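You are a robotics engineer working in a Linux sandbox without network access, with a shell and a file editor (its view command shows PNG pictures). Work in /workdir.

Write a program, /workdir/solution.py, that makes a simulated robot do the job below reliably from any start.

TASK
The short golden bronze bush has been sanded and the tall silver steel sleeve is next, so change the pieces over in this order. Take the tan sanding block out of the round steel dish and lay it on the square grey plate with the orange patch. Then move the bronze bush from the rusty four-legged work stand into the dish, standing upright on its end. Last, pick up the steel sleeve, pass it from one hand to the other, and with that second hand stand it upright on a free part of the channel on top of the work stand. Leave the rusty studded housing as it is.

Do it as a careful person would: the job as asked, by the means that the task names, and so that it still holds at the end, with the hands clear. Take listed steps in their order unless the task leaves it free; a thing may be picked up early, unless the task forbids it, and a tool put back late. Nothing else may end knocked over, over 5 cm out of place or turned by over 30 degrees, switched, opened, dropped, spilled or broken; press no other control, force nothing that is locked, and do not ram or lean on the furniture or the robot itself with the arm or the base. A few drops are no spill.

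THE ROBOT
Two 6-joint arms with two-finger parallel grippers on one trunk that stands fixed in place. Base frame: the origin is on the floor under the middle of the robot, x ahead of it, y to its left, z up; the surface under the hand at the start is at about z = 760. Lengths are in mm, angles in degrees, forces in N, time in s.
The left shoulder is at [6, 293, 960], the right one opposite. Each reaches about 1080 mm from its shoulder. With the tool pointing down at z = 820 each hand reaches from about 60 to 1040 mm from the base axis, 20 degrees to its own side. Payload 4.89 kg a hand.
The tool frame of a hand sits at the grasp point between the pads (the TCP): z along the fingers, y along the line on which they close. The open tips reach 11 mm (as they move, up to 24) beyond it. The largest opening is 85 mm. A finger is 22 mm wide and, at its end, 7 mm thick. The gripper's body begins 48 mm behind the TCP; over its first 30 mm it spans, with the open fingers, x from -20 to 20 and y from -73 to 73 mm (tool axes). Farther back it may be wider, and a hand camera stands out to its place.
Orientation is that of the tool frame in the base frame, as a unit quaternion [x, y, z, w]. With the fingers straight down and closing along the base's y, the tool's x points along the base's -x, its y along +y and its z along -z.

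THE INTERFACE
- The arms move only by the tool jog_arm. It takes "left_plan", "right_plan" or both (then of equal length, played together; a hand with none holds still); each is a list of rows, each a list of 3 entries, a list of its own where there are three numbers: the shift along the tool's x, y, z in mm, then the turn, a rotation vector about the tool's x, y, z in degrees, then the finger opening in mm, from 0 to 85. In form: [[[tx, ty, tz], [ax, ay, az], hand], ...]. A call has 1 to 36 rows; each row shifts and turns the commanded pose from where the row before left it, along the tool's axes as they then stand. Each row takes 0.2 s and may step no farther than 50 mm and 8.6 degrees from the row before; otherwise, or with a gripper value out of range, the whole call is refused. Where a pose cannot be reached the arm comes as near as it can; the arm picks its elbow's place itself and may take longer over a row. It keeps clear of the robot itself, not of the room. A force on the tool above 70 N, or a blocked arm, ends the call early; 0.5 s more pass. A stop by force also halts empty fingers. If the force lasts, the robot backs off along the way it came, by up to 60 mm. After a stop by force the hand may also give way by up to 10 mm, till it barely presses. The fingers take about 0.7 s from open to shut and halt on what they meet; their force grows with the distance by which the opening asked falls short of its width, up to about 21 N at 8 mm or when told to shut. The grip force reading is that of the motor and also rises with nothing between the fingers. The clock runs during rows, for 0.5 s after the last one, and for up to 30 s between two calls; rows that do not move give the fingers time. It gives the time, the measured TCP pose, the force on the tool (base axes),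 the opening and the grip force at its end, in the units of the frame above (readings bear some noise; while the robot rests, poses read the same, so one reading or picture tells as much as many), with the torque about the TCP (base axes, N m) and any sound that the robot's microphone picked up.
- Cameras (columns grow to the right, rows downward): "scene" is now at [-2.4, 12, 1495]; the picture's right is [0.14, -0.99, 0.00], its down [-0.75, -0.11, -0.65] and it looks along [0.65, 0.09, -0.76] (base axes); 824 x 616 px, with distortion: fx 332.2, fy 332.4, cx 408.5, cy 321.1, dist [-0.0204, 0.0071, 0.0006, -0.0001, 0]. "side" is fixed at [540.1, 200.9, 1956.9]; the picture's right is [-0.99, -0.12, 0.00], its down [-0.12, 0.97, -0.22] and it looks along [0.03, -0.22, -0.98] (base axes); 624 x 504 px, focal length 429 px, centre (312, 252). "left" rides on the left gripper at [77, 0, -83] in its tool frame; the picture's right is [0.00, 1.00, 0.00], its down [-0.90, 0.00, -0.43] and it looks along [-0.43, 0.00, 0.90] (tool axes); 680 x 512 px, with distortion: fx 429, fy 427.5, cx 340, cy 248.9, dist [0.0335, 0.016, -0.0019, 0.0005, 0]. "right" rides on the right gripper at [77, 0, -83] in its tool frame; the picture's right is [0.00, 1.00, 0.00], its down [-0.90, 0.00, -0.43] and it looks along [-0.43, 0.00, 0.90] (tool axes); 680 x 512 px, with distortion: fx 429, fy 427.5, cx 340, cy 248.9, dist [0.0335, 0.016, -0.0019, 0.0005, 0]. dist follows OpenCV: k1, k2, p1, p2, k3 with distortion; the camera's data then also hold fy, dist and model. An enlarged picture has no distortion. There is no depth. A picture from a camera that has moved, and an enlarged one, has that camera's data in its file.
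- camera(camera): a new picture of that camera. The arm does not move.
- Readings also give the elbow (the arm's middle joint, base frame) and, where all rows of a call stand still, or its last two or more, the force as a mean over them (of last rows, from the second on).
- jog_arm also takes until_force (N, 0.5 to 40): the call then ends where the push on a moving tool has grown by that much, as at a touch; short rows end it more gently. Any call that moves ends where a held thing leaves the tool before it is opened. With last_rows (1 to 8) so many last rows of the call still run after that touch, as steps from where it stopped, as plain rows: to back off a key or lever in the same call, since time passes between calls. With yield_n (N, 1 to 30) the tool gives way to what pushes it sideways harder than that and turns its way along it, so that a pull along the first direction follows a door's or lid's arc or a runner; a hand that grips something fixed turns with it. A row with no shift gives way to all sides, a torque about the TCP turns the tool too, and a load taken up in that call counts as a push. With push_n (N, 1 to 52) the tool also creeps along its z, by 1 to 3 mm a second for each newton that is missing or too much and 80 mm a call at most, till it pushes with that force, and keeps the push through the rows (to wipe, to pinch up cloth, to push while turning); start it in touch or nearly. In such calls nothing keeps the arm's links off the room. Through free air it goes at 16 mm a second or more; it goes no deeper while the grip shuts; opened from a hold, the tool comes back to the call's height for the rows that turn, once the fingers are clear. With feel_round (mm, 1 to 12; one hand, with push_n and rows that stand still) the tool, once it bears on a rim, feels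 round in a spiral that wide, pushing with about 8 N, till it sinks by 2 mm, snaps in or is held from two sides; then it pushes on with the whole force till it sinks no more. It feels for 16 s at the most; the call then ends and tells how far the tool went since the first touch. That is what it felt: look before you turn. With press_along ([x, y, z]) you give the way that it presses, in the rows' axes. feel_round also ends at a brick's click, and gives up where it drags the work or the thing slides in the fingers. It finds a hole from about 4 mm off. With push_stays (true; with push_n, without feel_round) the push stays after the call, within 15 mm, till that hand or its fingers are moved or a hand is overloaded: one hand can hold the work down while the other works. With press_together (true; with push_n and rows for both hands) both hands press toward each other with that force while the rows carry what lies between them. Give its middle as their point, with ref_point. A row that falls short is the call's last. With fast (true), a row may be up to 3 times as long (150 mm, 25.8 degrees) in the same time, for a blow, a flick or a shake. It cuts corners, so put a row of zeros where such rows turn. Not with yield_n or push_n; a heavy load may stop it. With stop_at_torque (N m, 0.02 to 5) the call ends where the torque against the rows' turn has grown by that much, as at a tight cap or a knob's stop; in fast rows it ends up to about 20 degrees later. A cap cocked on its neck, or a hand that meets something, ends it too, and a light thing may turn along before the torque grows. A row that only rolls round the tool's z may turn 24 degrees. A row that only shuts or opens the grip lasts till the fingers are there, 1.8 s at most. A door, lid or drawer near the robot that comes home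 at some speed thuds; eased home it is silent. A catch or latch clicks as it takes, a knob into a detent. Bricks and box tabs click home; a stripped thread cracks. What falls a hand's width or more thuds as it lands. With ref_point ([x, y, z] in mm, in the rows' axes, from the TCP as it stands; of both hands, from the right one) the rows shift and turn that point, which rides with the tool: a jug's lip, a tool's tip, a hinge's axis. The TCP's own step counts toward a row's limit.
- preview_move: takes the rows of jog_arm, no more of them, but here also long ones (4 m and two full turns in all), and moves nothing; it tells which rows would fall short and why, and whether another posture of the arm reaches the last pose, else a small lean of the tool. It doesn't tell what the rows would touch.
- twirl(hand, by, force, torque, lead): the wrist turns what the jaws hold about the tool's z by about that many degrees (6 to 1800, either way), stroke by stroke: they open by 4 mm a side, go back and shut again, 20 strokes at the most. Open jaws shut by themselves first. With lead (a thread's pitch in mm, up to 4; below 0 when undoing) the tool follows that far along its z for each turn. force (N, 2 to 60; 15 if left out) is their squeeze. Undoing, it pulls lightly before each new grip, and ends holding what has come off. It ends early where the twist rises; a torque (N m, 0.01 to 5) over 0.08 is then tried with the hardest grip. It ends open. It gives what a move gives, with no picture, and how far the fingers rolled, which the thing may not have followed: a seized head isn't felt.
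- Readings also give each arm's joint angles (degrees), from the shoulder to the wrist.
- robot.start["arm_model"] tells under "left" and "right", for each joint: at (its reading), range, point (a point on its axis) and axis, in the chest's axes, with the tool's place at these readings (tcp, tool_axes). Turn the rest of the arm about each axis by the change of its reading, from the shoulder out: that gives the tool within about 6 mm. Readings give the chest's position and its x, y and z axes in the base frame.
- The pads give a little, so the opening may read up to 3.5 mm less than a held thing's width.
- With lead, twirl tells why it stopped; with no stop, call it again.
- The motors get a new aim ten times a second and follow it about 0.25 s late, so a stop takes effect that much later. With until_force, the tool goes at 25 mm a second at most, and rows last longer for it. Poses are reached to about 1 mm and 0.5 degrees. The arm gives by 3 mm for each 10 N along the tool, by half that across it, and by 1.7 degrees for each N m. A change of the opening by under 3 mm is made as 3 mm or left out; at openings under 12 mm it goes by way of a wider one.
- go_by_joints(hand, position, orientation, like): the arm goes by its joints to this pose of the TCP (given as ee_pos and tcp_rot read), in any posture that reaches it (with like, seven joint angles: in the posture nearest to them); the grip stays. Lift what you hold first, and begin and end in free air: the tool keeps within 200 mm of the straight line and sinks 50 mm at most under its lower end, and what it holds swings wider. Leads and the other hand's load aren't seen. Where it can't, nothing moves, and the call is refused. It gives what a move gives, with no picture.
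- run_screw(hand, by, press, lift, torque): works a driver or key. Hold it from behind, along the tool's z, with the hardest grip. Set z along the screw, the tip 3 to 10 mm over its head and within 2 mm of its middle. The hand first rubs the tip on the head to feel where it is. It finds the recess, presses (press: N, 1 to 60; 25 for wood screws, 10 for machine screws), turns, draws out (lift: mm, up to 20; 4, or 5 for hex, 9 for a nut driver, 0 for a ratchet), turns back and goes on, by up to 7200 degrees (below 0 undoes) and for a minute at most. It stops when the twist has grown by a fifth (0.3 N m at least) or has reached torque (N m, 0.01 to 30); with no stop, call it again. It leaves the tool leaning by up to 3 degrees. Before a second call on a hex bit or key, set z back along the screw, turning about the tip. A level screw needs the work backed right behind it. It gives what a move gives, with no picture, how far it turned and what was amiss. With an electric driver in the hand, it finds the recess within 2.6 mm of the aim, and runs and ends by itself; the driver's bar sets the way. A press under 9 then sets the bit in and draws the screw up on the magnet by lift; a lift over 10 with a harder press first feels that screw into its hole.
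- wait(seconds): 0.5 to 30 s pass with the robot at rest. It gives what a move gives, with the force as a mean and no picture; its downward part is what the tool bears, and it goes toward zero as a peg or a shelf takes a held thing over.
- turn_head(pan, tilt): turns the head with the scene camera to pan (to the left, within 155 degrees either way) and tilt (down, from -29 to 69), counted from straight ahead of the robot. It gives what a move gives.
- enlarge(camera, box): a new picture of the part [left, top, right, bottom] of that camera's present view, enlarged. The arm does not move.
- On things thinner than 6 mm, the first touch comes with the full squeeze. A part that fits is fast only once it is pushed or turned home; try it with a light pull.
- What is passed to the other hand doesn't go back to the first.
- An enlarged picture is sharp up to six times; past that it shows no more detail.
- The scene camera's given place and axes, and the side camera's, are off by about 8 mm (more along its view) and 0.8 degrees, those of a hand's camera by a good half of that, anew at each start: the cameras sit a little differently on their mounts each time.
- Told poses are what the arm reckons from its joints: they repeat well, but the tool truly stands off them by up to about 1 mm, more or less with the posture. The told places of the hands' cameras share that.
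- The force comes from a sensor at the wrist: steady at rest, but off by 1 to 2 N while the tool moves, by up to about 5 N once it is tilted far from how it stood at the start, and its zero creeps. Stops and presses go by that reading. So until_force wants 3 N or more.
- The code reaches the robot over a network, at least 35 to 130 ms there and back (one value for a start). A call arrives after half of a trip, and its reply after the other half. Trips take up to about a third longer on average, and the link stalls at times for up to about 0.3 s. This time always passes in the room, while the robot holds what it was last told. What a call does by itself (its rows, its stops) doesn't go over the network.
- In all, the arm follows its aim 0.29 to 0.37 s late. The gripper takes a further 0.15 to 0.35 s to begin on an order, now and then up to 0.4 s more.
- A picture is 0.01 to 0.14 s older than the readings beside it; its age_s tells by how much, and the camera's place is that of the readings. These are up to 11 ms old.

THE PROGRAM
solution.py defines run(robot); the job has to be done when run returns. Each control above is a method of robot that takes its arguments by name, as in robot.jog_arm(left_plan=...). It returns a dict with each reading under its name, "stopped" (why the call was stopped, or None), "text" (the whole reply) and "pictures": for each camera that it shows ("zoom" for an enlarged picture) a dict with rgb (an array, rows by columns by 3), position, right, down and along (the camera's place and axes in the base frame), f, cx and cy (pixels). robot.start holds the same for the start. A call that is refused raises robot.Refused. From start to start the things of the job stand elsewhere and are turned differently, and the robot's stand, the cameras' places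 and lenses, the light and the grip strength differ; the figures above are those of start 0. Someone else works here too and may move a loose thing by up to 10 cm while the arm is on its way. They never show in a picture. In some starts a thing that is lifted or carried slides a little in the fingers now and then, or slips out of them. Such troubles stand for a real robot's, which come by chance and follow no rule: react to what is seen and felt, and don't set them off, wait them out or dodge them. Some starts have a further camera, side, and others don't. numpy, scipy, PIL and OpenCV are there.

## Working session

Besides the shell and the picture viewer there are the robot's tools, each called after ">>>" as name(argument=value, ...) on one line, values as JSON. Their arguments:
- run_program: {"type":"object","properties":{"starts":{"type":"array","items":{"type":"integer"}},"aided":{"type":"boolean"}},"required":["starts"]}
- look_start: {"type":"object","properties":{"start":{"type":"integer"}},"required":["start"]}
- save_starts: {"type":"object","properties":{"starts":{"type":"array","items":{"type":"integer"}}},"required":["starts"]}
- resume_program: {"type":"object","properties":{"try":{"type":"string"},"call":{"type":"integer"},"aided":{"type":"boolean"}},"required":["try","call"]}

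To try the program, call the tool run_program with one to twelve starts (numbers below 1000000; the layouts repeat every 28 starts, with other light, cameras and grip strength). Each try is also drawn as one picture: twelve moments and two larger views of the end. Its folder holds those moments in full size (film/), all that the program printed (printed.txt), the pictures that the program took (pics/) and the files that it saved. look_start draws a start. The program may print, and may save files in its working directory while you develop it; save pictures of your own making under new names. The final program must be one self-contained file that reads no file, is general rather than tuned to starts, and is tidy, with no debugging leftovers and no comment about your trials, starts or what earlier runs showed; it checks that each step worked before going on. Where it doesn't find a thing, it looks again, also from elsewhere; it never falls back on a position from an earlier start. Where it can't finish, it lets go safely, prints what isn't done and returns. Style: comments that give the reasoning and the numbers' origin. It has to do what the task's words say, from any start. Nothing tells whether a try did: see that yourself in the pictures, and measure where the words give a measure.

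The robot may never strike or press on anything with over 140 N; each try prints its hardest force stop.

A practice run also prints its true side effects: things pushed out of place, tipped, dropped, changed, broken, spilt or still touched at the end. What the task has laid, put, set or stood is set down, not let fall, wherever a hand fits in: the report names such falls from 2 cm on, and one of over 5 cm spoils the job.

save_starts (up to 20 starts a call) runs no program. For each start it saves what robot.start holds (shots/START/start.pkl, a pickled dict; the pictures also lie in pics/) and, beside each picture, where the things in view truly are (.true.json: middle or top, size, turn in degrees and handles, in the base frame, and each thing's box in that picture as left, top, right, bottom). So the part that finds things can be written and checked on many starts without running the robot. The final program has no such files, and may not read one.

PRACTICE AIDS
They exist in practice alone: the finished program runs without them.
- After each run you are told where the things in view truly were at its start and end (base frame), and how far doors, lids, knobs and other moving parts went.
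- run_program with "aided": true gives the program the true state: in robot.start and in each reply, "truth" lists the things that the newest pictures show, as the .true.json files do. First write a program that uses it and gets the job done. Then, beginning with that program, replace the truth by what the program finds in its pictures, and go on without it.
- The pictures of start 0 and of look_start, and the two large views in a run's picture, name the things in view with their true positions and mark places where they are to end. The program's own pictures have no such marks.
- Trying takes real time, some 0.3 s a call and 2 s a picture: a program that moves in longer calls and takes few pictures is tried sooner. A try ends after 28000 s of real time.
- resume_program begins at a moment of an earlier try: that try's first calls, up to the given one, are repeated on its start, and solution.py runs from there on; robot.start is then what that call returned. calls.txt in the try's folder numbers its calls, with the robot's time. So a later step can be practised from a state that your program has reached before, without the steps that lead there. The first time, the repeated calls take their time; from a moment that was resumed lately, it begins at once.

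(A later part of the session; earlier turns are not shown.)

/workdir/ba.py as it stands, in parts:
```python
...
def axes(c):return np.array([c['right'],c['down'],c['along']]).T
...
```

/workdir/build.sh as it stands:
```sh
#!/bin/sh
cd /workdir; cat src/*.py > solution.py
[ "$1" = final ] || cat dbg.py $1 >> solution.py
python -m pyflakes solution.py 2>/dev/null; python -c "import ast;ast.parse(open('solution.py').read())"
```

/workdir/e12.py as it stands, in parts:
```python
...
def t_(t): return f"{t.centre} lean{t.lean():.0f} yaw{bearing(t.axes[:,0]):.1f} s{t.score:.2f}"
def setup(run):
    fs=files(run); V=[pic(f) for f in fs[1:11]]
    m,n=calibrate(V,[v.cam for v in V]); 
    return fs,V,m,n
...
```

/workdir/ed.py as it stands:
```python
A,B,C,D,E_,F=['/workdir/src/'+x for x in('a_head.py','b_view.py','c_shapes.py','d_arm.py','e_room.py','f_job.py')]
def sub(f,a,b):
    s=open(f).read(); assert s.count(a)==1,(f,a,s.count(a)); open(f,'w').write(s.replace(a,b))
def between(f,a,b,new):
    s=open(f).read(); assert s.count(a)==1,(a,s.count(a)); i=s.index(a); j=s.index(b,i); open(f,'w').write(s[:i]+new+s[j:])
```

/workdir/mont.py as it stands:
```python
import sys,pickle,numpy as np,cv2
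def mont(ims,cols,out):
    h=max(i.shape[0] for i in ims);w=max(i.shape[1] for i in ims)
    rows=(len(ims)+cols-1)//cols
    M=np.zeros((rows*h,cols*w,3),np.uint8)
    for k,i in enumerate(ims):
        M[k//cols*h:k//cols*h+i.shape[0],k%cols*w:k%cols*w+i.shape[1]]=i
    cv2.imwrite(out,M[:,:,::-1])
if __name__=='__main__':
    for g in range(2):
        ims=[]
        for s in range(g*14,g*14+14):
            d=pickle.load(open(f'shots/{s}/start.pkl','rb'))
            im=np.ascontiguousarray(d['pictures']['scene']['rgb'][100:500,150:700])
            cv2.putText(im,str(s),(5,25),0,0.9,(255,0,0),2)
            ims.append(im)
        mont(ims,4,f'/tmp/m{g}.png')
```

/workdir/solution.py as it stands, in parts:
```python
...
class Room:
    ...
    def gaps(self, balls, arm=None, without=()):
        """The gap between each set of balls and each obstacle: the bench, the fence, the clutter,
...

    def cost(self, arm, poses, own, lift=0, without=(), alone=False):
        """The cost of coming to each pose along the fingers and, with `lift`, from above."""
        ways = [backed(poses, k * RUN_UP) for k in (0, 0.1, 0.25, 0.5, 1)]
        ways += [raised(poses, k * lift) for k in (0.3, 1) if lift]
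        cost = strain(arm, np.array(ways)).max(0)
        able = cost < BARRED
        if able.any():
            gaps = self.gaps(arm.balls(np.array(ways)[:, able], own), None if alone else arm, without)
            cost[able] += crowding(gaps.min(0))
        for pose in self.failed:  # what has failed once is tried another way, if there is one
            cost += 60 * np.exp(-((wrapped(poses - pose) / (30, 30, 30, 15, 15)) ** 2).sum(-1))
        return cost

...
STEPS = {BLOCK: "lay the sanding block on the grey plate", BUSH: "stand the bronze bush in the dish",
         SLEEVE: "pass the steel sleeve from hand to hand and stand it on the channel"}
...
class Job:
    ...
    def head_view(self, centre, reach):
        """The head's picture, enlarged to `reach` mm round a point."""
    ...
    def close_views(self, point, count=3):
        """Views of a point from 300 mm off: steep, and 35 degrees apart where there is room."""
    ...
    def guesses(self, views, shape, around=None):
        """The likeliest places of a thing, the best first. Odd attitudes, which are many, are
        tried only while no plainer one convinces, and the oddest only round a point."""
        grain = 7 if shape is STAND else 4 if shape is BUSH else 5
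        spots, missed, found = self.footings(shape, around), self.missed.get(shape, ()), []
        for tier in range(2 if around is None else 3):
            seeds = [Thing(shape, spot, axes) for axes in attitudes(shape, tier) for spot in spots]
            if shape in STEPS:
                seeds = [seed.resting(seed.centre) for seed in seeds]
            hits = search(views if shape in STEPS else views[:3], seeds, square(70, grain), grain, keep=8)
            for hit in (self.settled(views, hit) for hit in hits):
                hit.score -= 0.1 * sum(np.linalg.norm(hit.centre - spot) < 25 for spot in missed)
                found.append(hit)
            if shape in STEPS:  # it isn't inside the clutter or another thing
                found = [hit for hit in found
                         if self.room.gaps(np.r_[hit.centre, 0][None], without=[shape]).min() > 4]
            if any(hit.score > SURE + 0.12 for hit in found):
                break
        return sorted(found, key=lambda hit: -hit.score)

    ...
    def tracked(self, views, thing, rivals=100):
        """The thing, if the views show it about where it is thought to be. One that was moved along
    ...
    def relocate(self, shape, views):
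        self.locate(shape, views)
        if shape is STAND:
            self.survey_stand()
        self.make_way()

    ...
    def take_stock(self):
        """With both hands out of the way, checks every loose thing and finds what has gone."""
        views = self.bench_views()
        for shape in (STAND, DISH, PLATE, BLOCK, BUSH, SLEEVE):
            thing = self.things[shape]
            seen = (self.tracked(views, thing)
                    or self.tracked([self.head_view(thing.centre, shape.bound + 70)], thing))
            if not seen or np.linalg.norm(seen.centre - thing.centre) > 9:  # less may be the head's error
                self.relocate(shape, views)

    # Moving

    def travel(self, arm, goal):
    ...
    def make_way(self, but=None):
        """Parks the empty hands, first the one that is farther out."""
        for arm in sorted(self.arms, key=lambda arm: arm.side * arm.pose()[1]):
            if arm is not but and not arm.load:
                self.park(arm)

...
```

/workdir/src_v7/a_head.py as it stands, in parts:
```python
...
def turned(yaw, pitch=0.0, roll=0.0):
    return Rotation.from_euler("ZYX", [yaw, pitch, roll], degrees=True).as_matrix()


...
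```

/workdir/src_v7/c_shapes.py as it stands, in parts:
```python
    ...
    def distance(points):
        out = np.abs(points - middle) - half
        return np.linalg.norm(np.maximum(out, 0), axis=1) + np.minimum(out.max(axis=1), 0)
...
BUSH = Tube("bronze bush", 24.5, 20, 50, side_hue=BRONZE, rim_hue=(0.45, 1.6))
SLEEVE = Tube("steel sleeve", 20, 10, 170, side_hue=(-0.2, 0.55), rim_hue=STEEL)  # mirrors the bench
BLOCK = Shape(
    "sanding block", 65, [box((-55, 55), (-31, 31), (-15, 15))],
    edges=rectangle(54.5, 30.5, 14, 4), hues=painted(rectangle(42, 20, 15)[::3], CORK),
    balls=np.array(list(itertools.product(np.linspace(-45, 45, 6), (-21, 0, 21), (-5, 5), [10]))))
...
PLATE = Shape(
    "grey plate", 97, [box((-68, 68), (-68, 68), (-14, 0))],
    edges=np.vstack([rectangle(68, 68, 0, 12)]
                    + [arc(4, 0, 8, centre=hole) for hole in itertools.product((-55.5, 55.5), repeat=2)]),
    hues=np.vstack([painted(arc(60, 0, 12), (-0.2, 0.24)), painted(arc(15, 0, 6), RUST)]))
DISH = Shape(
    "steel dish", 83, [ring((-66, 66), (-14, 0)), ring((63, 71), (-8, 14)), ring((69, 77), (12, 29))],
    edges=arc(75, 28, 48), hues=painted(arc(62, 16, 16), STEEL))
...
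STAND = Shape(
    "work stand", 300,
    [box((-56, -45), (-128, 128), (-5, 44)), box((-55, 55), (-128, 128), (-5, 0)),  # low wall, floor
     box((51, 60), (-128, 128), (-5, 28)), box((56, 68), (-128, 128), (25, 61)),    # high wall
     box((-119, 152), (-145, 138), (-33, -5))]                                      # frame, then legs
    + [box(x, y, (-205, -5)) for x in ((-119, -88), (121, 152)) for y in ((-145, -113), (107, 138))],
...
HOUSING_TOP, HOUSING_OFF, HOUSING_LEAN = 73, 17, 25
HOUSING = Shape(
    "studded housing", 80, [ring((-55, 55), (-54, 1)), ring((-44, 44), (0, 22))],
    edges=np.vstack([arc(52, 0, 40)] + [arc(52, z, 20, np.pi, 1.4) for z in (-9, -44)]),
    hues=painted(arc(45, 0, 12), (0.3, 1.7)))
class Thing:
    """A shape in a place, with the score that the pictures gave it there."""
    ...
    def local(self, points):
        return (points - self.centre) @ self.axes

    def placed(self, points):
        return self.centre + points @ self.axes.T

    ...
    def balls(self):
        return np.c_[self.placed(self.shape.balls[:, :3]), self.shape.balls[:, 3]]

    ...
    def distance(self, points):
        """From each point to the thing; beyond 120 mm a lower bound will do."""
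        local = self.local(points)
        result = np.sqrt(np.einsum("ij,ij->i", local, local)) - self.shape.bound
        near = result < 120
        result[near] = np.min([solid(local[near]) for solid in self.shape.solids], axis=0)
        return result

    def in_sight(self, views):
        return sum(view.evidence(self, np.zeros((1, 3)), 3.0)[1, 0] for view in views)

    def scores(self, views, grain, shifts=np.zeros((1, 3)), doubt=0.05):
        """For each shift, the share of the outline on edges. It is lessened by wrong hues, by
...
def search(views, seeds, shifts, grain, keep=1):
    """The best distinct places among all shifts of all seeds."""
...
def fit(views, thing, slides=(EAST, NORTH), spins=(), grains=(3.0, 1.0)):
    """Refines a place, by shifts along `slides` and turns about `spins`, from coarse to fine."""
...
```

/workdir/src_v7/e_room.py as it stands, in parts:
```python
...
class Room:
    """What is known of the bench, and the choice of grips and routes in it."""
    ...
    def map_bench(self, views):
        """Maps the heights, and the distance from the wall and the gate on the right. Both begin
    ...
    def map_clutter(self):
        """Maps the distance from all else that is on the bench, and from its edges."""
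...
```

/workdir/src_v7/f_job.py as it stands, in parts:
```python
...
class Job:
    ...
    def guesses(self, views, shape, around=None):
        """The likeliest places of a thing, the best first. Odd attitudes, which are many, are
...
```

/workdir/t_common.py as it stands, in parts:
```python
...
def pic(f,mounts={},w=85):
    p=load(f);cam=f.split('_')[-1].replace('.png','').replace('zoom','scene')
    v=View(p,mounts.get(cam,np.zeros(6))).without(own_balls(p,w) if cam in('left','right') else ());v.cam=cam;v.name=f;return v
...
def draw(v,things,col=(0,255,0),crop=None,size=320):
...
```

View /workdir/o.png

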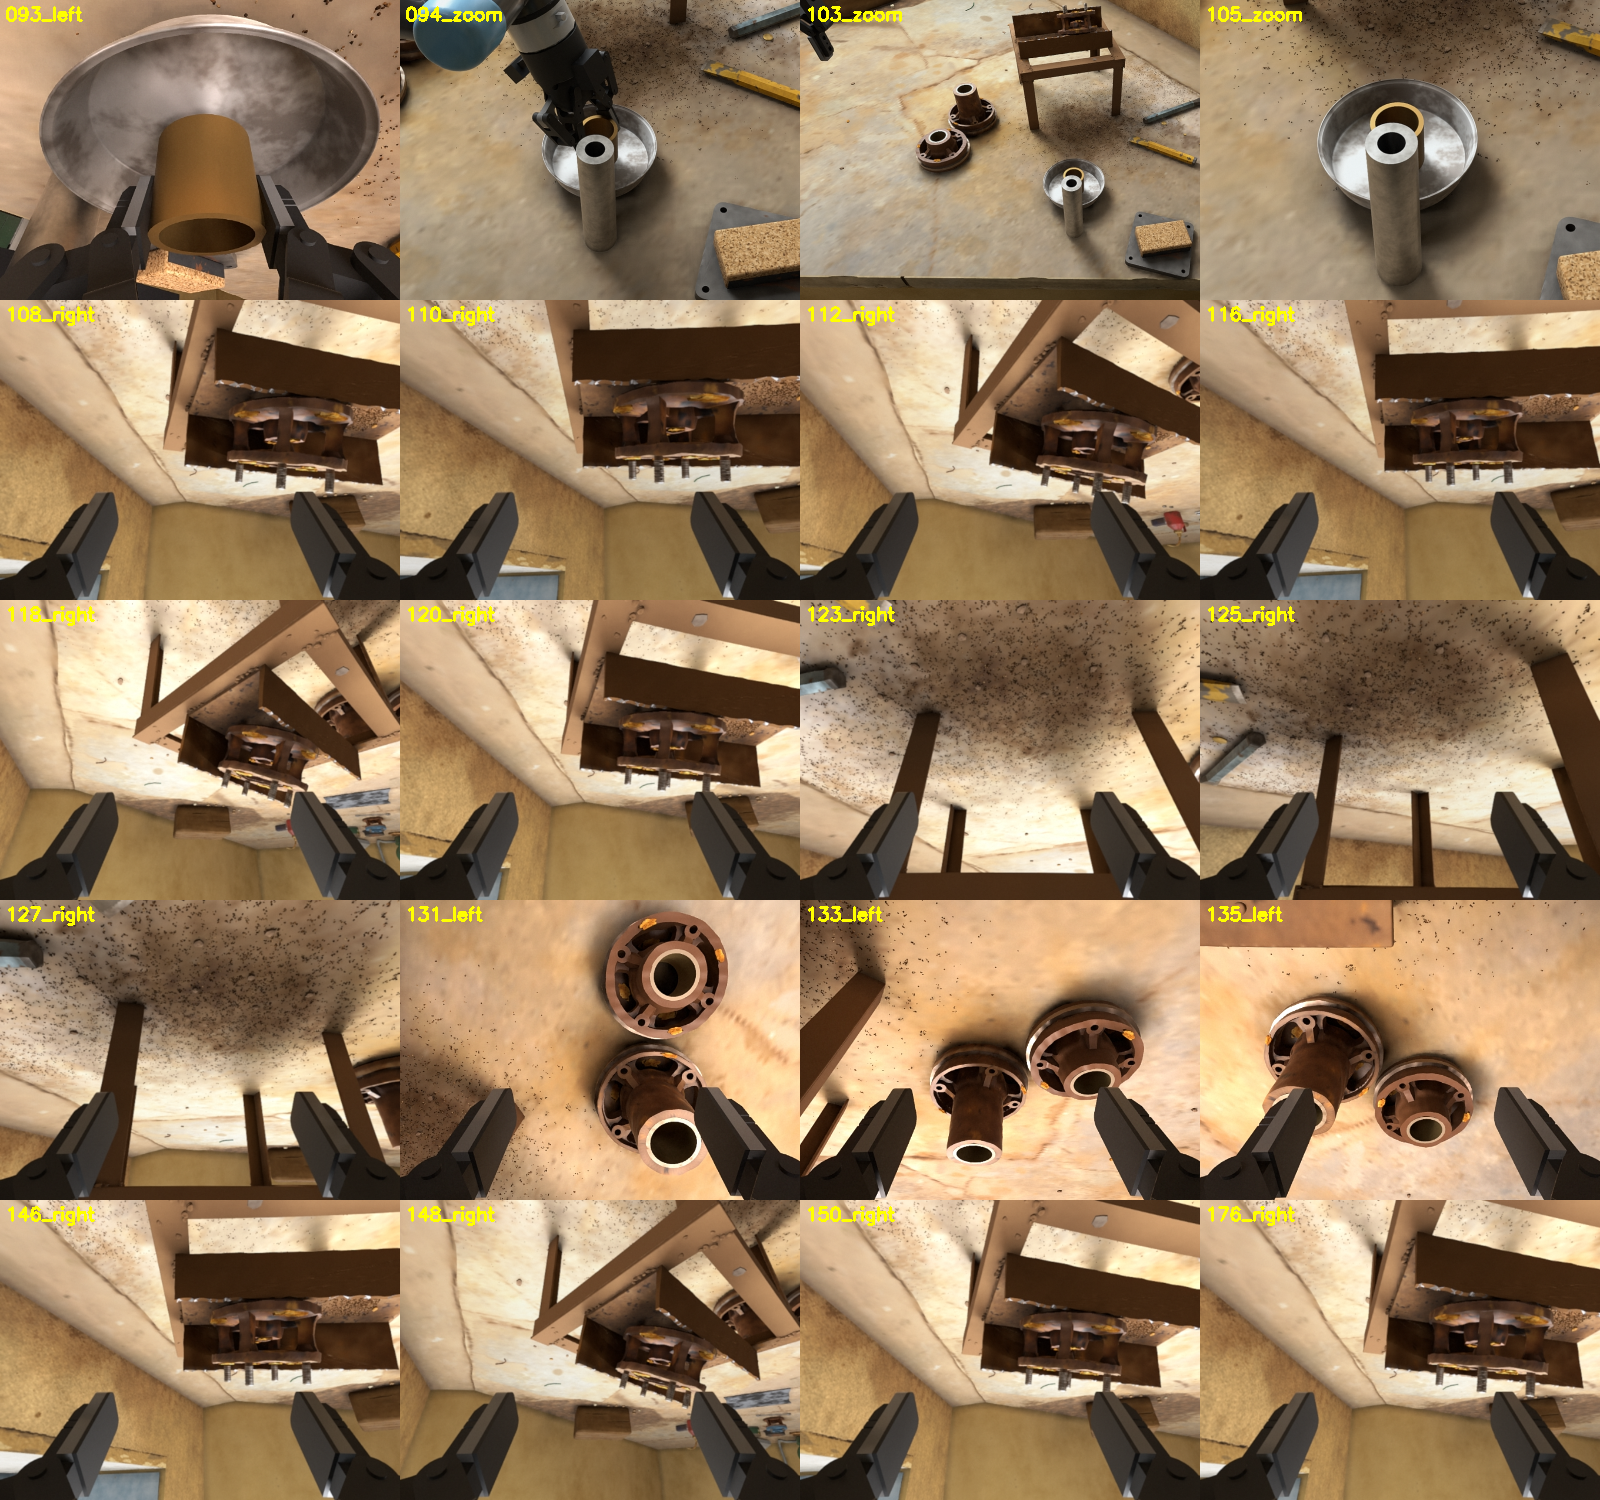

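```bash
cd /workdir && cat > e15.py <<'EOF'
from e12 import *
from rp import mkroom
fs,V,m,n=setup('034_start148')
def get(*ns): return [pic([f for f in fs if os.path.basename(f).startswith(f'{n:03d}')][0],m) for n in ns]
room=Room([]); room.map_bench(V)
for sh,c,yaw in [(STAND,(951,90,965),15),(DISH,(580,50,774),0),(PLATE,(432,-148,774),165),(SLEEVE,(468,45,845),0)]: room.things[sh]=Thing(sh,c,turned(yaw))
room.things[BLOCK]=Thing(BLOCK,(580,50,793),turned(90)); room.map_clutter()
room.things[BLOCK]=Thing(BLOCK,(432,-151,789),turned(100))
W=get(31,33,34); stand=room.things[STAND]
seeds=[Thing(HOUSING,stand.placed(np.array([k*HOUSING_OFF,0,HOUSING_TOP])),stand.axes@turned(0,k*HOUSING_LEAN)) for k in (-1,1)]
along=stand.axes[:,1]; h=fit(W,search(W,seeds,np.outer(range(-127,127,3),along),3)[0],np.eye(3),[along]); room.things[HOUSING]=h; print('housing',t_(h),stand.local(h.centre))
j=Job.__new__(Job); j.room=room; j.things=room.things; j.missed={}
def pen(t): 
    b=t.balls(); return {k.name.split()[-1]:round(float((o.distance(b[:,:3])-b[:,3]).min()),1) for k,o in room.things.items() if (o.distance(b[:,:3])-b[:,3]).min()<5}
H=get(103,104)
if __name__=='__main__':
    gs=j.guesses(H,BUSH)
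    for g in gs[:6]: print('head',t_(g),stand.local(g.centre),pen(g))
    ims=[]
    for sel in ((108,110,112),(116,118,120),(139,141,143),(146,148,150),(176,178,180)):
        C=get(*sel); 
        A=np.array([np.eye(3)-np.outer(v.axes[:,2],v.axes[:,2]) for v in C]) if hasattr(C[0],'axes') else None
        p=np.linalg.solve(A.sum(0),sum(a@v.position for a,v in zip(A,C)))
        hits=j.guesses(C,BUSH,p)
        print(sel,p)
        for g in hits[:3]: print('   ',t_(g),f'vis{g.in_sight(C):.1f} all{g.scores(C+H,2.0)[0]:.2f}',stand.local(g.centre),pen(g))
        if hits: ims+=[draw(v,hits[:1],crop=(hits[0].centre,90),size=300) for v in C]
    mont(ims,6,'o.png')
EOF
grep -n "self\.\w* *[,=].*=" src/b_view.py | head -12; python e15.py
```

```text
20:        self.free = cv2.erode(free, np.ones((5, 5), np.uint8), borderValue=0)
29:        self.axes = axes @ Rotation.from_rotvec(mount[3:], degrees=True).as_matrix()
housing [ 976.4   57.9 1038.5] lean25 yaw15.0 s0.46 [ 16.2 -37.5  73.5]
head [999.7 210.6 989.5] lean90 yaw115.5 s0.57 [ 78.3 103.9  24.5] {'stand': -8.5}
head [1055.5   10.   989.5] lean90 yaw89.4 s0.47 [  80.3 -104.3   24.5] {'stand': -8.5}
head [851.1 176.  784.5] lean90 yaw115.1 s0.36 [ -74.3  108.9 -180.5] {'stand': -10.8}
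head [951.7 199.8 784.5] lean90 yaw115.1 s0.36 [  29.1  105.9 -180.5] {}
head [900.4 384.9 784.5] lean90 yaw114.8 s0.34 [  27.4  297.9 -180.5] {}
head [894.5 -19.2 990. ] lean0 yaw0.0 s0.16 [-82.9 -90.9  25. ] {'stand': 2.9}
(108, 110, 112) [1057.9    7.8  988.8]
    [1011.3   10.3  999.5] lean35 yaw51.7 s0.22 vis3.0 all0.20 [ 37.6 -92.6  34.5] {'stand': -11.4, 'housing': -17.2}
    [1116.1   44.4  784.5] lean90 yaw133.0 s0.21 vis3.0 all0.14 [ 147.7  -86.8 -180.5] {'stand': -3.4}
    [1047.1   11.6  989.5] lean90 yaw8.0 s0.20 vis3.0 all0.17 [  72.5 -100.6   24.5] {'stand': -12.7}
(116, 118, 120) [1030.9    1.6  996.7]
    [1012.6   11.   999.5] lean35 yaw55.2 s0.23 vis3.0 all0.20 [ 39.1 -92.2  34.5] {'stand': -12.5, 'housing': -17.1}
    [832.3 -22.2 989.5] lean90 yaw90.0 s0.15 vis1.6 all0.07 [-143.7  -77.6   24.5] {}
    [946.6 -24.2 990. ] lean0 yaw0.0 s0.14 vis3.0 all0.09 [ -33.8 -109.1   25. ] {'stand': -12.8, 'housing': -0.7}
(139, 141, 143) [1026.5   -3.  1000. ]
    [1026.4    5.3  997.9] lean35 yaw43.6 s0.46 vis3.0 all0.34 [  50.9 -101.4   32.9] {'stand': -12.4, 'housing': -0.6}
    [946.5 -24.2 990. ] lean0 yaw0.0 s0.14 vis3.0 all0.10 [ -33.9 -109.1   25. ] {'stand': -12.9, 'housing': -0.7}
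    [831.6 -19.7 989.5] lean90 yaw91.1 s0.14 vis1.7 all0.03 [-143.8  -75.1   24.5] {}
(146, 148, 150) [1028.6    0.9  997.5]
    [1024.3    2.4  999.5] lean35 yaw16.2 s0.45 vis3.0 all0.30 [  48.1 -103.6   34.5] {'stand': -10.8, 'housing': 1.6}
    [830.4 -20.7 989.5] lean90 yaw99.0 s0.19 vis1.8 all0.07 [-145.1  -75.7   24.5] {}
    [834.9 -62.8 999.5] lean35 yaw-52.2 s0.19 vis2.3 all0.07 [-151.7 -117.5   34.5] {}
(176, 178, 180) [1058.4    8.3  987.8]
    [1052.6   15.6  983.5] lean88 yaw-132.8 s0.23 vis3.0 all0.17 [ 78.9 -98.1  18.5] {'stand': -14.9}
    [1085.8   76.4  784.5] lean90 yaw90.4 s0.08 vis3.0 all0.02 [ 126.7  -48.  -180.5] {}
    [1019.1  -43.6  785. ] lean0 yaw0.0 s0.08 vis1.4 all0.01 [  31.2 -146.7 -180. ] {}
```

```bash
cd /workdir && diff -rq src src_v7; python - <<'EOF'
from ed import *
sub(F,'''            if shape in STEPS:  # it isn't inside the clutter or another thing
                found = [hit for hit in found
                         if self.room.gaps(np.r_[hit.centre, 0][None], without=[shape]).min() > 4]
''','''            found = [hit for hit in found if shape not in STEPS or self.room.admits(hit)]
''')
sub(E_,'''    def cost(self, arm, poses, own, lift=0,''','''    def admits(self, thing):
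        """Whether a loose thing can be there. Its middle is inside nothing else; and as the stand's
        rusty corners can pass for bronze, it isn't sunk into them by more than a fit's error."""
        balls = thing.balls()
        return (self.gaps(np.r_[thing.centre, 0][None], without=[thing.shape]).min() > 4
                and (self.things[STAND].distance(balls[:, :3]) - balls[:, 3]).min() > -7)

    def cost(self, arm, poses, own, lift=0,''')
sub(F,'''                    or self.tracked([self.head_view(thing.centre, shape.bound + 70)], thing))
            if not seen or np.linalg.norm(seen.centre - thing.centre) > 9:  # less may be the head's error
                self.relocate(shape, views)
''','''                    or self.tracked([self.head_view(thing.centre, shape.bound + 70)], thing)
                    or self.tracked(self.close_views(thing.centre), thing))  # if hidden from the head
            self.make_way()
            if not seen or np.linalg.norm(seen.centre - thing.centre) > 9:  # less may be the head's error
                self.relocate(shape, views)
''')
EOF
./build.sh final; python e15.py; awk 'length>110' solution.py | wc -l; cat inj_move.py; cat inj_now.py
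```

```text
housing [ 976.4   57.9 1038.5] lean25 yaw15.0 s0.46 [ 16.2 -37.5  73.5]
head [951.7 199.8 784.5] lean90 yaw115.1 s0.36 [  29.1  105.9 -180.5] {}
head [900.4 384.9 784.5] lean90 yaw114.8 s0.34 [  27.4  297.9 -180.5] {}
head [894.5 -19.2 990. ] lean0 yaw0.0 s0.16 [-82.9 -90.9  25. ] {'stand': 2.9}
(108, 110, 112) [1057.9    7.8  988.8]
    [1116.1   44.4  784.5] lean90 yaw133.0 s0.21 vis3.0 all0.14 [ 147.7  -86.8 -180.5] {'stand': -3.4}
    [1016.5  -45.   785. ] lean0 yaw0.0 s0.09 vis1.3 all0.01 [  28.3 -147.3 -180. ] {}
(116, 118, 120) [1030.9    1.6  996.7]
    [832.3 -22.2 989.5] lean90 yaw90.0 s0.15 vis1.6 all0.07 [-143.7  -77.6   24.5] {}
    [966.3 -10.7 785. ] lean0 yaw0.0 s0.07 vis1.4 all0.03 [ -11.3 -101.2 -180. ] {}
(139, 141, 143) [1026.5   -3.  1000. ]
    [831.6 -19.7 989.5] lean90 yaw91.1 s0.14 vis1.7 all0.03 [-143.8  -75.1   24.5] {}
    [1031.2  -40.8  785. ] lean0 yaw0.0 s0.05 vis2.6 all0.05 [  43.6 -147.1 -180. ] {}
(146, 148, 150) [1028.6    0.9  997.5]
    [830.4 -20.7 989.5] lean90 yaw99.0 s0.19 vis1.8 all0.07 [-145.1  -75.7   24.5] {}
    [834.9 -62.8 999.5] lean35 yaw-52.2 s0.19 vis2.3 all0.07 [-151.7 -117.5   34.5] {}
    [1044.7  -38.3  785. ] lean0 yaw0.0 s0.05 vis2.8 all0.03 [  57.3 -148.2 -180. ] {}
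(176, 178, 180) [1058.4    8.3  987.8]
    [1085.8   76.4  784.5] lean90 yaw90.4 s0.08 vis3.0 all0.02 [ 126.7  -48.  -180.5] {}
    [1019.1  -43.6  785. ] lean0 yaw0.0 s0.08 vis1.4 all0.01 [  31.2 -146.7 -180. ] {}
0

# ---- practice only: misplaces the program's belief, as if a thing had been moved
_seen = set()
def _rng(self):
    if not hasattr(self, '_r'):
        self._r = np.random.default_rng(int(abs(self.robot.start['left_ee_pos'][0] * 10 + self.robot.start['right_ee_pos'][1] * 70)))
    return self._r
def _shift(self, shapes):
    if shapes[0] in _seen: return np.zeros(3)
    _seen.add(shapes[0]); r = _rng(self); t = self.things[shapes[0]]
    for _ in range(200):
        d = turned(r.uniform(0, 360))[:, 0] * r.uniform(25, 100)
        if shapes[0] is BUSH: d = self.things[STAND].axes[:, 1] * r.uniform(18, 30); break
        p = np.r_[(t.centre + d)[:2], BENCH + 10]
        if min([self.room.lookup(self.room.bare, p)] + [o.distance(p[None])[0] for s, o in self.things.items() if s not in shapes]) > (60 if shapes[0] is SLEEVE else 85): break
    for s in shapes: self.things[s] = self.things[s].shifted(d)
    _l('INJECT move', shapes[0].name, d); print('INJECT move', shapes[0].name, d)
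    return d
_f, _h, _p = Job.fetch, Job.hand_over, Job.put
def _f2(self, shape, *a, **k):
    if shape is BLOCK and _rng(self).random() < 0.6: _shift(self, [BLOCK, DISH])
    elif shape is BLOCK: _seen.add(BLOCK)
    elif shape is BUSH: _shift(self, [BUSH])
    return _f(self, shape, *a, **k)
def _h2(self):
    if not self.right.load: _shift(self, [SLEEVE])
    return _h(self)
def _p2(self, arm, place):
    if place.support in (DISH, PLATE):
        place = place._replace(spot=place.spot + _shift(self, [place.support]))
    return _p(self, arm, place)
Job.fetch, Job.hand_over, Job.put = _f2, _h2, _p2

# ---- practice only: lets go of things part-way through a carry
_PLAN = [('block',None,0.25,0.8),('bush',None,0.1,0.9),('sleeve','right',0.25,0.95)]
_tr = Job.carry
def _tr2(self, arm, goal, cruise=0.0):
    if not hasattr(self, '_todo'):
        key = int(abs(self.robot.start['left_ee_pos'][0] * 10 + self.robot.start['right_ee_pos'][1] * 70))
        self._rng = np.random.default_rng(key)
        self._todo = [(s, a, self._rng.uniform(lo, hi)) for s, a, lo, hi in _PLAN]
    for item in self._todo:
        if arm.load and item[0] in arm.load.shape.name and item[1] in (None, arm.name):
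            self._todo.remove(item)
            arm.go(raised(arm.pose(), 18), 5)
            own = np.vstack([gripper_balls(arm.width(), arm.width()), arm.load.balls()])
            r = self.room.route(arm, arm.pose(), goal, own, arm.load, cruise)
            d = np.cumsum(np.linalg.norm(np.diff(np.vstack([arm.pose(), r])[:, :3], axis=0), axis=1))
            arm.follow(r[:int(np.searchsorted(d, item[2] * d[-1])) + 1])
            _l('INJECT', item, _t(arm.held())); print('INJECT', item[0], arm.held().centre)
            z = [[0, 0, 0], [0, 0, 0]]
            self.robot.jog_arm(**{arm.name + '_plan': [z + [arm.width() + 9]] * 5})
            self.readings.update(self.robot.jog_arm(**{arm.name + '_plan': [z + [0]] * 2}))
            raise Setback('let go for practice')
    return _tr(self, arm, goal, cruise)
Job.carry = _tr2
```

>>> run_program(starts=[176,153,154,155,156,157,158,159,160,161,162,163])

```text
start 176: the program ran to its end; ended at 445 s after 249 calls; force stops 0; side effects: none; picture: runs/035_start176/film.png
truly, at the start (base frame, mm): sanding block middle [580.0, 50.0, 793.0], turned -90.0 degrees; motor base plate middle [432.0, -148.0, 767.0], turned 165.0 degrees; bronze bush middle [933.0, 157.0, 990.0], turned -90.0 degrees; nut dish top [580.0, 50.0, 774.0], turned -90.0 degrees; shaft sleeve middle [468.0, 45.0, 845.0], turned -83.0 degrees; work stand channel top [951.0, 90.0, 965.0], turned -75.0 degrees
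truly, at the end (base frame, mm): sanding block middle [432.0, -151.0, 789.0], turned -90.0 degrees; motor base plate middle [432.0, -148.0, 767.0], turned 165.0 degrees; bronze bush middle [580.0, 50.0, 799.0], turned 170.0 degrees; nut dish top [581.0, 50.0, 774.0], turned -90.0 degrees; shaft sleeve middle [934.0, 155.0, 1051.0], turned -39.0 degrees; work stand channel top [951.0, 90.0, 965.0], turned -75.0 degrees; lattice gate middle [576.0, -636.0, 1183.0], turned to 0.0 degrees (shut 32.0, open -35.0); slatted gate leaf middle [464.0, -691.0, 1186.0], turned to 0.0 degrees (shut 0.0, open 170.0)
truly, parts that move: lattice gate turns from 32 (shut) to -35 (open) degrees: 0 at the start, 0 to 0 on the way, 0 at the end; slatted gate leaf turns from 0 (shut) to 170 (open) degrees: 0 at the start, 0 to 0 on the way, 0 at the end
Trying again: the steel sleeve slid in the fingers or touched something.
Trying again: the steel sleeve slid in the fingers or touched something.
Trying again: the steel sleeve slid in the fingers or touched something.
Trying again: the steel sleeve didn't come to rest at the right height.
Trying again: the steel sleeve didn't come to rest at the right height.
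Trying again: what was held has slipped out of the fingers.
Done: the block is on the plate, the bush in the dish and the sleeve on the channel.

start 153: the program ran to its end; ended at 242 s after 133 calls; force stops 0; side effects: none; picture: runs/035_start153/film.png
truly, at the start (base frame, mm): sanding block middle [530.0, 100.0, 793.0], turned -90.0 degrees; motor base plate middle [490.0, -184.0, 767.0], turned 78.0 degrees; bronze bush middle [883.0, 207.0, 990.0], turned -90.0 degrees; nut dish top [530.0, 100.0, 774.0], turned -90.0 degrees; shaft sleeve middle [502.0, 366.0, 845.0], turned 49.0 degrees; work stand channel top [901.0, 140.0, 965.0], turned -75.0 degrees
truly, at the end (base frame, mm): sanding block middle [490.0, -186.0, 789.0], turned -90.0 degrees; motor base plate middle [490.0, -184.0, 767.0], turned 78.0 degrees; bronze bush middle [533.0, 99.0, 799.0], turned -90.0 degrees; nut dish top [532.0, 100.0, 774.0], turned -91.0 degrees; shaft sleeve middle [884.0, 209.0, 1050.0], turned 126.0 degrees; work stand channel top [901.0, 140.0, 965.0], turned -75.0 degrees; lattice gate middle [526.0, -586.0, 1183.0], turned to 0.0 degrees (shut 32.0, open -35.0); slatted gate leaf middle [414.0, -641.0, 1186.0], turned to 0.0 degrees (shut 0.0, open 170.0)
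truly, parts that move: lattice gate turns from 32 (shut) to -35 (open) degrees: 0 at the start, 0 to 0 on the way, 0 at the end; slatted gate leaf turns from 0 (shut) to 170 (open) degrees: 0 at the start, 0 to 0 on the way, 0 at the end
Done: the block is on the plate, the bush in the dish and the sleeve on the channel.

start 154: the program ran to its end; ended at 229 s after 133 calls; force stops 0; side effects: none; picture: runs/035_start154/film.png
truly, at the start (base frame, mm): sanding block middle [530.0, 50.0, 793.0], turned -90.0 degrees; motor base plate middle [432.0, -234.0, 767.0], turned 113.0 degrees; bronze bush middle [883.0, 157.0, 990.0], turned -90.0 degrees; nut dish top [530.0, 50.0, 774.0], turned -90.0 degrees; shaft sleeve middle [584.0, 178.0, 845.0], turned 133.0 degrees; work stand channel top [901.0, 90.0, 965.0], turned -75.0 degrees
truly, at the end (base frame, mm): sanding block middle [433.0, -234.0, 789.0], turned -90.0 degrees; motor base plate middle [432.0, -234.0, 767.0], turned 113.0 degrees; bronze bush middle [532.0, 50.0, 799.0], turned -89.0 degrees; nut dish top [530.0, 50.0, 774.0], turned -90.0 degrees; shaft sleeve middle [884.0, 158.0, 1050.0], turned -164.0 degrees; work stand channel top [901.0, 90.0, 965.0], turned -75.0 degrees; lattice gate middle [526.0, -636.0, 1183.0], turned to 0.0 degrees (shut 32.0, open -35.0); slatted gate leaf middle [414.0, -691.0, 1186.0], turned to 0.0 degrees (shut 0.0, open 170.0)
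truly, parts that move: lattice gate turns from 32 (shut) to -35 (open) degrees: 0 at the start, 0 to 0 on the way, 0 at the end; slatted gate leaf turns from 0 (shut) to 170 (open) degrees: 0 at the start, 0 to 0 on the way, 0 at the end
Done: the block is on the plate, the bush in the dish and the sleeve on the channel.

start 155: the program ran to its end; ended at 335 s after 184 calls; force stops 0; side effects: none; picture: runs/035_start155/film.png
truly, at the start (base frame, mm): sanding block middle [580.0, 100.0, 793.0], turned -90.0 degrees; motor base plate middle [565.0, -263.0, 767.0], turned -8.0 degrees; bronze bush middle [933.0, 207.0, 990.0], turned -90.0 degrees; nut dish top [580.0, 100.0, 774.0], turned -90.0 degrees; shaft sleeve middle [532.0, 406.0, 845.0], turned -103.0 degrees
truly, at the end (base frame, mm): sanding block middle [565.0, -263.0, 789.0], turned -90.0 degrees; motor base plate middle [565.0, -263.0, 767.0], turned -8.0 degrees; bronze bush middle [580.0, 99.0, 799.0], turned -149.0 degrees; nut dish top [581.0, 100.0, 774.0], turned -90.0 degrees; shaft sleeve middle [931.0, 209.0, 1050.0], turned -35.0 degrees; lattice gate middle [577.0, -586.0, 1183.0], turned to 0.0 degrees (shut 32.0, open -35.0); slatted gate leaf middle [464.0, -641.0, 1186.0], turned to 0.0 degrees (shut 0.0, open 170.0)
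truly, parts that move: lattice gate turns from 32 (shut) to -35 (open) degrees: 0 at the start, 0 to 0 on the way, 0 at the end; slatted gate leaf turns from 0 (shut) to 170 (open) degrees: 0 at the start, 0 to 0 on the way, 0 at the end
Trying again: what was held has slipped out of the fingers.
Trying again: the steel sleeve slid in the fingers or touched something.
Done: the block is on the plate, the bush in the dish and the sleeve on the channel.

start 156: the program ran to its end; ended at 262 s after 141 calls; force stops 0; side effects: none; picture: runs/035_start156/film.png
truly, at the start (base frame, mm): sanding block middle [580.0, 50.0, 793.0], turned -90.0 degrees; motor base plate middle [515.0, -257.0, 767.0], turned -42.0 degrees; bronze bush middle [933.0, 157.0, 990.0], turned -90.0 degrees; nut dish top [580.0, 50.0, 774.0], turned -90.0 degrees; shaft sleeve middle [411.0, 209.0, 845.0], turned 90.0 degrees; lattice gate middle [576.0, -636.0, 1183.0], turned to 0.0 degrees (shut 32.0, open -35.0)
truly, at the end (base frame, mm): sanding block middle [516.0, -259.0, 789.0], turned -90.0 degrees; motor base plate middle [515.0, -257.0, 767.0], turned -42.0 degrees; bronze bush middle [580.0, 51.0, 799.0], turned -60.0 degrees; nut dish top [580.0, 50.0, 774.0], turned -90.0 degrees; shaft sleeve middle [942.0, 154.0, 1050.0], turned 161.0 degrees; lattice gate middle [576.0, -636.0, 1183.0], turned to 0.0 degrees (shut 32.0, open -35.0); slatted gate leaf middle [464.0, -691.0, 1186.0], turned to 0.0 degrees (shut 0.0, open 170.0)
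truly, parts that move: lattice gate turns from 32 (shut) to -35 (open) degrees: 0 at the start, 0 to 0 on the way, 0 at the end; slatted gate leaf turns from 0 (shut) to 170 (open) degrees: 0 at the start, 0 to 0 on the way, 0 at the end
Done: the block is on the plate, the bush in the dish and the sleeve on the channel.

start 157: the program ran to its end; ended at 244 s after 134 calls; force stops 0; side effects: none; picture: runs/035_start157/film.png
truly, at the start (base frame, mm): sanding block middle [580.0, 0.0, 793.0], turned -90.0 degrees; motor base plate middle [464.0, -360.0, 767.0], turned 59.0 degrees; bronze bush middle [933.0, 107.0, 990.0], turned -90.0 degrees; nut dish top [580.0, 0.0, 774.0], turned -90.0 degrees; shaft sleeve middle [391.0, 130.0, 845.0], turned 109.0 degrees; lattice gate middle [576.0, -686.0, 1183.0], turned to 0.0 degrees (shut 32.0, open -35.0)
truly, at the end (base frame, mm): sanding block middle [462.0, -361.0, 789.0], turned -120.0 degrees; motor base plate middle [464.0, -360.0, 767.0], turned 59.0 degrees; bronze bush middle [577.0, -2.0, 799.0], turned -59.0 degrees; nut dish top [580.0, 0.0, 774.0], turned -90.0 degrees; shaft sleeve middle [931.0, 110.0, 1051.0], turned 164.0 degrees; work stand channel top [951.0, 40.0, 965.0], turned -75.0 degrees; lattice gate middle [576.0, -686.0, 1183.0], turned to 0.0 degrees (shut 32.0, open -35.0); slatted gate leaf middle [464.0, -741.0, 1186.0], turned to 0.0 degrees (shut 0.0, open 170.0)
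truly, parts that move: lattice gate turns from 32 (shut) to -35 (open) degrees: 0 at the start, 0 to 0 on the way, 0 at the end; slatted gate leaf turns from 0 (shut) to 170 (open) degrees: 0 at the start, 0 to 0 on the way, 0 at the end
Done: the block is on the plate, the bush in the dish and the sleeve on the channel.

start 158: the program ran to its end; ended at 232 s after 133 calls; force stops 0; side effects: none; picture: runs/035_start158/film.png
truly, at the start (base frame, mm): sanding block middle [580.0, 0.0, 793.0], turned -90.0 degrees; motor base plate middle [443.0, -315.0, 767.0], turned -106.0 degrees; bronze bush middle [933.0, 107.0, 990.0], turned -90.0 degrees; nut dish top [580.0, 0.0, 774.0], turned -90.0 degrees; shaft sleeve middle [405.0, 143.0, 845.0], turned -65.0 degrees; work stand channel top [951.0, 40.0, 965.0], turned -75.0 degrees; lattice gate middle [577.0, -686.0, 1183.0], turned to 0.0 degrees (shut 32.0, open -35.0)
truly, at the end (base frame, mm): sanding block middle [442.0, -316.0, 789.0], turned -120.0 degrees; motor base plate middle [443.0, -315.0, 767.0], turned -106.0 degrees; bronze bush middle [579.0, 0.0, 799.0], turned -70.0 degrees; nut dish top [580.0, 0.0, 774.0], turned -90.0 degrees; shaft sleeve middle [933.0, 108.0, 1050.0], turned -10.0 degrees; work stand channel top [951.0, 40.0, 965.0], turned -75.0 degrees; lattice gate middle [577.0, -686.0, 1183.0], turned to 0.0 degrees (shut 32.0, open -35.0); slatted gate leaf middle [464.0, -741.0, 1186.0], turned to 0.0 degrees (shut 0.0, open 170.0)
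truly, parts that move: lattice gate turns from 32 (shut) to -35 (open) degrees: 0 at the start, 0 to 0 on the way, 0 at the end; slatted gate leaf turns from 0 (shut) to 170 (open) degrees: 0 at the start, 0 to 0 on the way, 0 at the end
Done: the block is on the plate, the bush in the dish and the sleeve on the channel.

start 159: the program ran to its end; ended at 329 s after 169 calls; force stops 0; side effects: none; picture: runs/035_start159/film.png
truly, at the start (base frame, mm): sanding block middle [580.0, 0.0, 793.0], turned -90.0 degrees; motor base plate middle [462.0, -341.0, 767.0], turned 173.0 degrees; bronze bush middle [933.0, 107.0, 990.0], turned -90.0 degrees; nut dish top [580.0, 0.0, 774.0], turned -90.0 degrees; shaft sleeve middle [571.0, 214.0, 845.0], turned 99.0 degrees
truly, at the end (base frame, mm): sanding block middle [463.0, -341.0, 789.0], turned -120.0 degrees; motor base plate middle [462.0, -341.0, 767.0], turned 173.0 degrees; bronze bush middle [580.0, 0.0, 799.0], turned -117.0 degrees; nut dish top [581.0, 0.0, 774.0], turned -90.0 degrees; shaft sleeve middle [933.0, 108.0, 1050.0], turned 153.0 degrees; lattice gate middle [576.0, -686.0, 1183.0], turned to 0.0 degrees (shut 32.0, open -35.0); slatted gate leaf middle [464.0, -741.0, 1186.0], turned to 0.0 degrees (shut 0.0, open 170.0)
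truly, parts that move: lattice gate turns from 32 (shut) to -35 (open) degrees: 0 at the start, 0 to 0 on the way, 0 at the end; slatted gate leaf turns from 0 (shut) to 170 (open) degrees: 0 at the start, 0 to 0 on the way, 0 at the end
Trying again: what was held has slipped out of the fingers.
Done: the block is on the plate, the bush in the dish and the sleeve on the channel.

start 160: the program ran to its end; ended at 277 s after 146 calls; force stops 0; side effects: none; picture: runs/035_start160/film.png
truly, at the start (base frame, mm): sanding block middle [530.0, 50.0, 793.0], turned -90.0 degrees; motor base plate middle [466.0, -277.0, 767.0], turned -43.0 degrees; bronze bush middle [883.0, 157.0, 990.0], turned -90.0 degrees; nut dish top [530.0, 50.0, 774.0], turned -90.0 degrees; shaft sleeve middle [515.0, 354.0, 845.0], turned 108.0 degrees
truly, at the end (base frame, mm): sanding block middle [467.0, -278.0, 789.0], turned -90.0 degrees; motor base plate middle [466.0, -277.0, 767.0], turned -43.0 degrees; bronze bush middle [530.0, 50.0, 799.0], turned -110.0 degrees; nut dish top [530.0, 50.0, 774.0], turned -90.0 degrees; shaft sleeve middle [885.0, 158.0, 1051.0], turned 172.0 degrees; lattice gate middle [527.0, -636.0, 1183.0], turned to 0.0 degrees (shut 32.0, open -35.0); slatted gate leaf middle [414.0, -691.0, 1186.0], turned to 0.0 degrees (shut 0.0, open 170.0)
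truly, parts that move: lattice gate turns from 32 (shut) to -35 (open) degrees: 0 at the start, 0 to 0 on the way, 0 at the end; slatted gate leaf turns from 0 (shut) to 170 (open) degrees: 0 at the start, 0 to 0 on the way, 0 at the end
Done: the block is on the plate, the bush in the dish and the sleeve on the channel.

start 161: the program ran to its end; ended at 240 s after 133 calls; force stops 0; side effects: none; picture: runs/035_start161/film.png
truly, at the start (base frame, mm): sanding block middle [580.0, 100.0, 793.0], turned -90.0 degrees; motor base plate middle [517.0, -249.0, 767.0], turned 174.0 degrees; bronze bush middle [933.0, 207.0, 990.0], turned -90.0 degrees; nut dish top [580.0, 100.0, 774.0], turned -90.0 degrees; shaft sleeve middle [503.0, 387.0, 845.0], turned -105.0 degrees; lattice gate middle [576.0, -586.0, 1183.0], turned to 0.0 degrees (shut 32.0, open -35.0)
truly, at the end (base frame, mm): sanding block middle [518.0, -250.0, 789.0], turned -90.0 degrees; motor base plate middle [517.0, -249.0, 767.0], turned 174.0 degrees; bronze bush middle [580.0, 101.0, 799.0], turned -88.0 degrees; nut dish top [581.0, 100.0, 774.0], turned -90.0 degrees; shaft sleeve middle [930.0, 208.0, 1050.0], turned -40.0 degrees; work stand channel top [951.0, 140.0, 965.0], turned -75.0 degrees; lattice gate middle [576.0, -586.0, 1183.0], turned to 0.0 degrees (shut 32.0, open -35.0); slatted gate leaf middle [464.0, -641.0, 1186.0], turned to 0.0 degrees (shut 0.0, open 170.0)
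truly, parts that move: lattice gate turns from 32 (shut) to -35 (open) degrees: 0 at the start, 0 to 0 on the way, 0 at the end; slatted gate leaf turns from 0 (shut) to 170 (open) degrees: 0 at the start, 0 to 0 on the way, 0 at the end
Done: the block is on the plate, the bush in the dish and the sleeve on the channel.

start 162: the program ran to its end; ended at 319 s after 169 calls; force stops 0; side effects: none; picture: runs/035_start162/film.png
truly, at the start (base frame, mm): sanding block middle [530.0, 50.0, 793.0], turned -90.0 degrees; motor base plate middle [491.0, -270.0, 767.0], turned -71.0 degrees; bronze bush middle [883.0, 157.0, 990.0], turned -90.0 degrees; nut dish top [530.0, 50.0, 774.0], turned -90.0 degrees; shaft sleeve middle [454.0, 337.0, 845.0], turned 30.0 degrees; work stand channel top [901.0, 90.0, 965.0], turned -75.0 degrees
truly, at the end (base frame, mm): sanding block middle [491.0, -270.0, 789.0], turned -90.0 degrees; motor base plate middle [491.0, -270.0, 767.0], turned -71.0 degrees; bronze bush middle [530.0, 51.0, 799.0], turned -110.0 degrees; nut dish top [531.0, 50.0, 774.0], turned -90.0 degrees; shaft sleeve middle [884.0, 160.0, 1051.0], turned 115.0 degrees; work stand channel top [901.0, 90.0, 965.0], turned -75.0 degrees; lattice gate middle [526.0, -636.0, 1183.0], turned to 0.0 degrees (shut 32.0, open -35.0); slatted gate leaf middle [414.0, -691.0, 1186.0], turned to 0.0 degrees (shut 0.0, open 170.0)
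truly, parts that move: lattice gate turns from 32 (shut) to -35 (open) degrees: 0 at the start, 0 to 0 on the way, 0 at the end; slatted gate leaf turns from 0 (shut) to 170 (open) degrees: 0 at the start, 0 to 0 on the way, 0 at the end
Trying again: the steel sleeve slid in the fingers or touched something.
Done: the block is on the plate, the bush in the dish and the sleeve on the channel.

start 163: the program ran to its end; ended at 369 s after 176 calls; force stops 0; side effects: none; picture: runs/035_start163/film.png
truly, at the start (base frame, mm): sanding block middle [580.0, 0.0, 793.0], turned -90.0 degrees; motor base plate middle [424.0, -187.0, 767.0], turned 11.0 degrees; bronze bush middle [933.0, 107.0, 990.0], turned -90.0 degrees; nut dish top [580.0, 0.0, 774.0], turned -90.0 degrees; shaft sleeve middle [725.0, 11.0, 845.0], turned 10.0 degrees; work stand channel top [951.0, 40.0, 965.0], turned -75.0 degrees
truly, at the end (base frame, mm): sanding block middle [424.0, -189.0, 789.0], turned -90.0 degrees; motor base plate middle [424.0, -187.0, 767.0], turned 11.0 degrees; bronze bush middle [579.0, 0.0, 799.0], turned -90.0 degrees; nut dish top [579.0, 0.0, 774.0], turned -90.0 degrees; shaft sleeve middle [932.0, 108.0, 1050.0], turned 33.0 degrees; work stand channel top [951.0, 40.0, 965.0], turned -75.0 degrees; lattice gate middle [577.0, -686.0, 1183.0], turned to 0.0 degrees (shut 32.0, open -35.0); slatted gate leaf middle [464.0, -741.0, 1186.0], turned to 0.0 degrees (shut 0.0, open 170.0)
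truly, parts that move: lattice gate turns from 32 (shut) to -35 (open) degrees: 0 at the start, 0 to 0 on the way, 0 at the end; slatted gate leaf turns from 0 (shut) to 170 (open) degrees: 0 at the start, 0 to 0 on the way, 0 at the end
Trying again: what was held has slipped out of the fingers.
Done: the block is on the plate, the bush in the dish and the sleeve on the channel.
```

```bash
cd /workdir && md5sum solution.py runs/035_start163/solution.py && python - <<'EOF'
import glob,os,cv2,numpy as np
from mont import mont
def zs(s,k='zoom'): return sorted(glob.glob(f'runs/035_start{s}/pics/*{k}.png'),key=lambda x:int(os.path.basename(x).split('_')[0]))
def tile(f,s,size=(400,300)):
    im=cv2.resize(cv2.imread(f),size)[:,:,::-1].copy(); cv2.putText(im,f'{s} {os.path.basename(f)[:-4]}',(5,20),0,0.6,(255,255,0),2); return im
ims=[]
for s in [176]+list(range(153,164)):
    f=sorted(glob.glob(f'runs/035_start{s}/film/*.png'))[-1]
    im=cv2.imread(f); h,w=im.shape[:2]; im=cv2.resize(im[int(h*.12):int(h*.82),int(w*.15):int(w*.85)],(400,300))[:,:,::-1].copy()
    cv2.putText(im,f'{s} end',(5,20),0,0.6,(255,255,0),2); ims.append(im)
mont(ims,4,'o.png')
z=zs(176); print(len(z),[os.path.basename(f)[:3] for f in z])
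mont([tile(f,176,(320,240)) for f in z[-30:]],5,'o2.png')
EOF
```

```text
51740482a54b1ca3cef241cb8f8f2487  solution.py
51740482a54b1ca3cef241cb8f8f2487  runs/035_start163/solution.py
38 ['005', '006', '034', '037', '038', '056', '061', '069', '070', '090', '094', '103', '104', '105', '131', '138', '139', '140', '157', '164', '165', '181', '184', '189', '207', '212', '220', '224', '231', '236', '243', '244', '253', '254', '271', '275', '283', '284']
```

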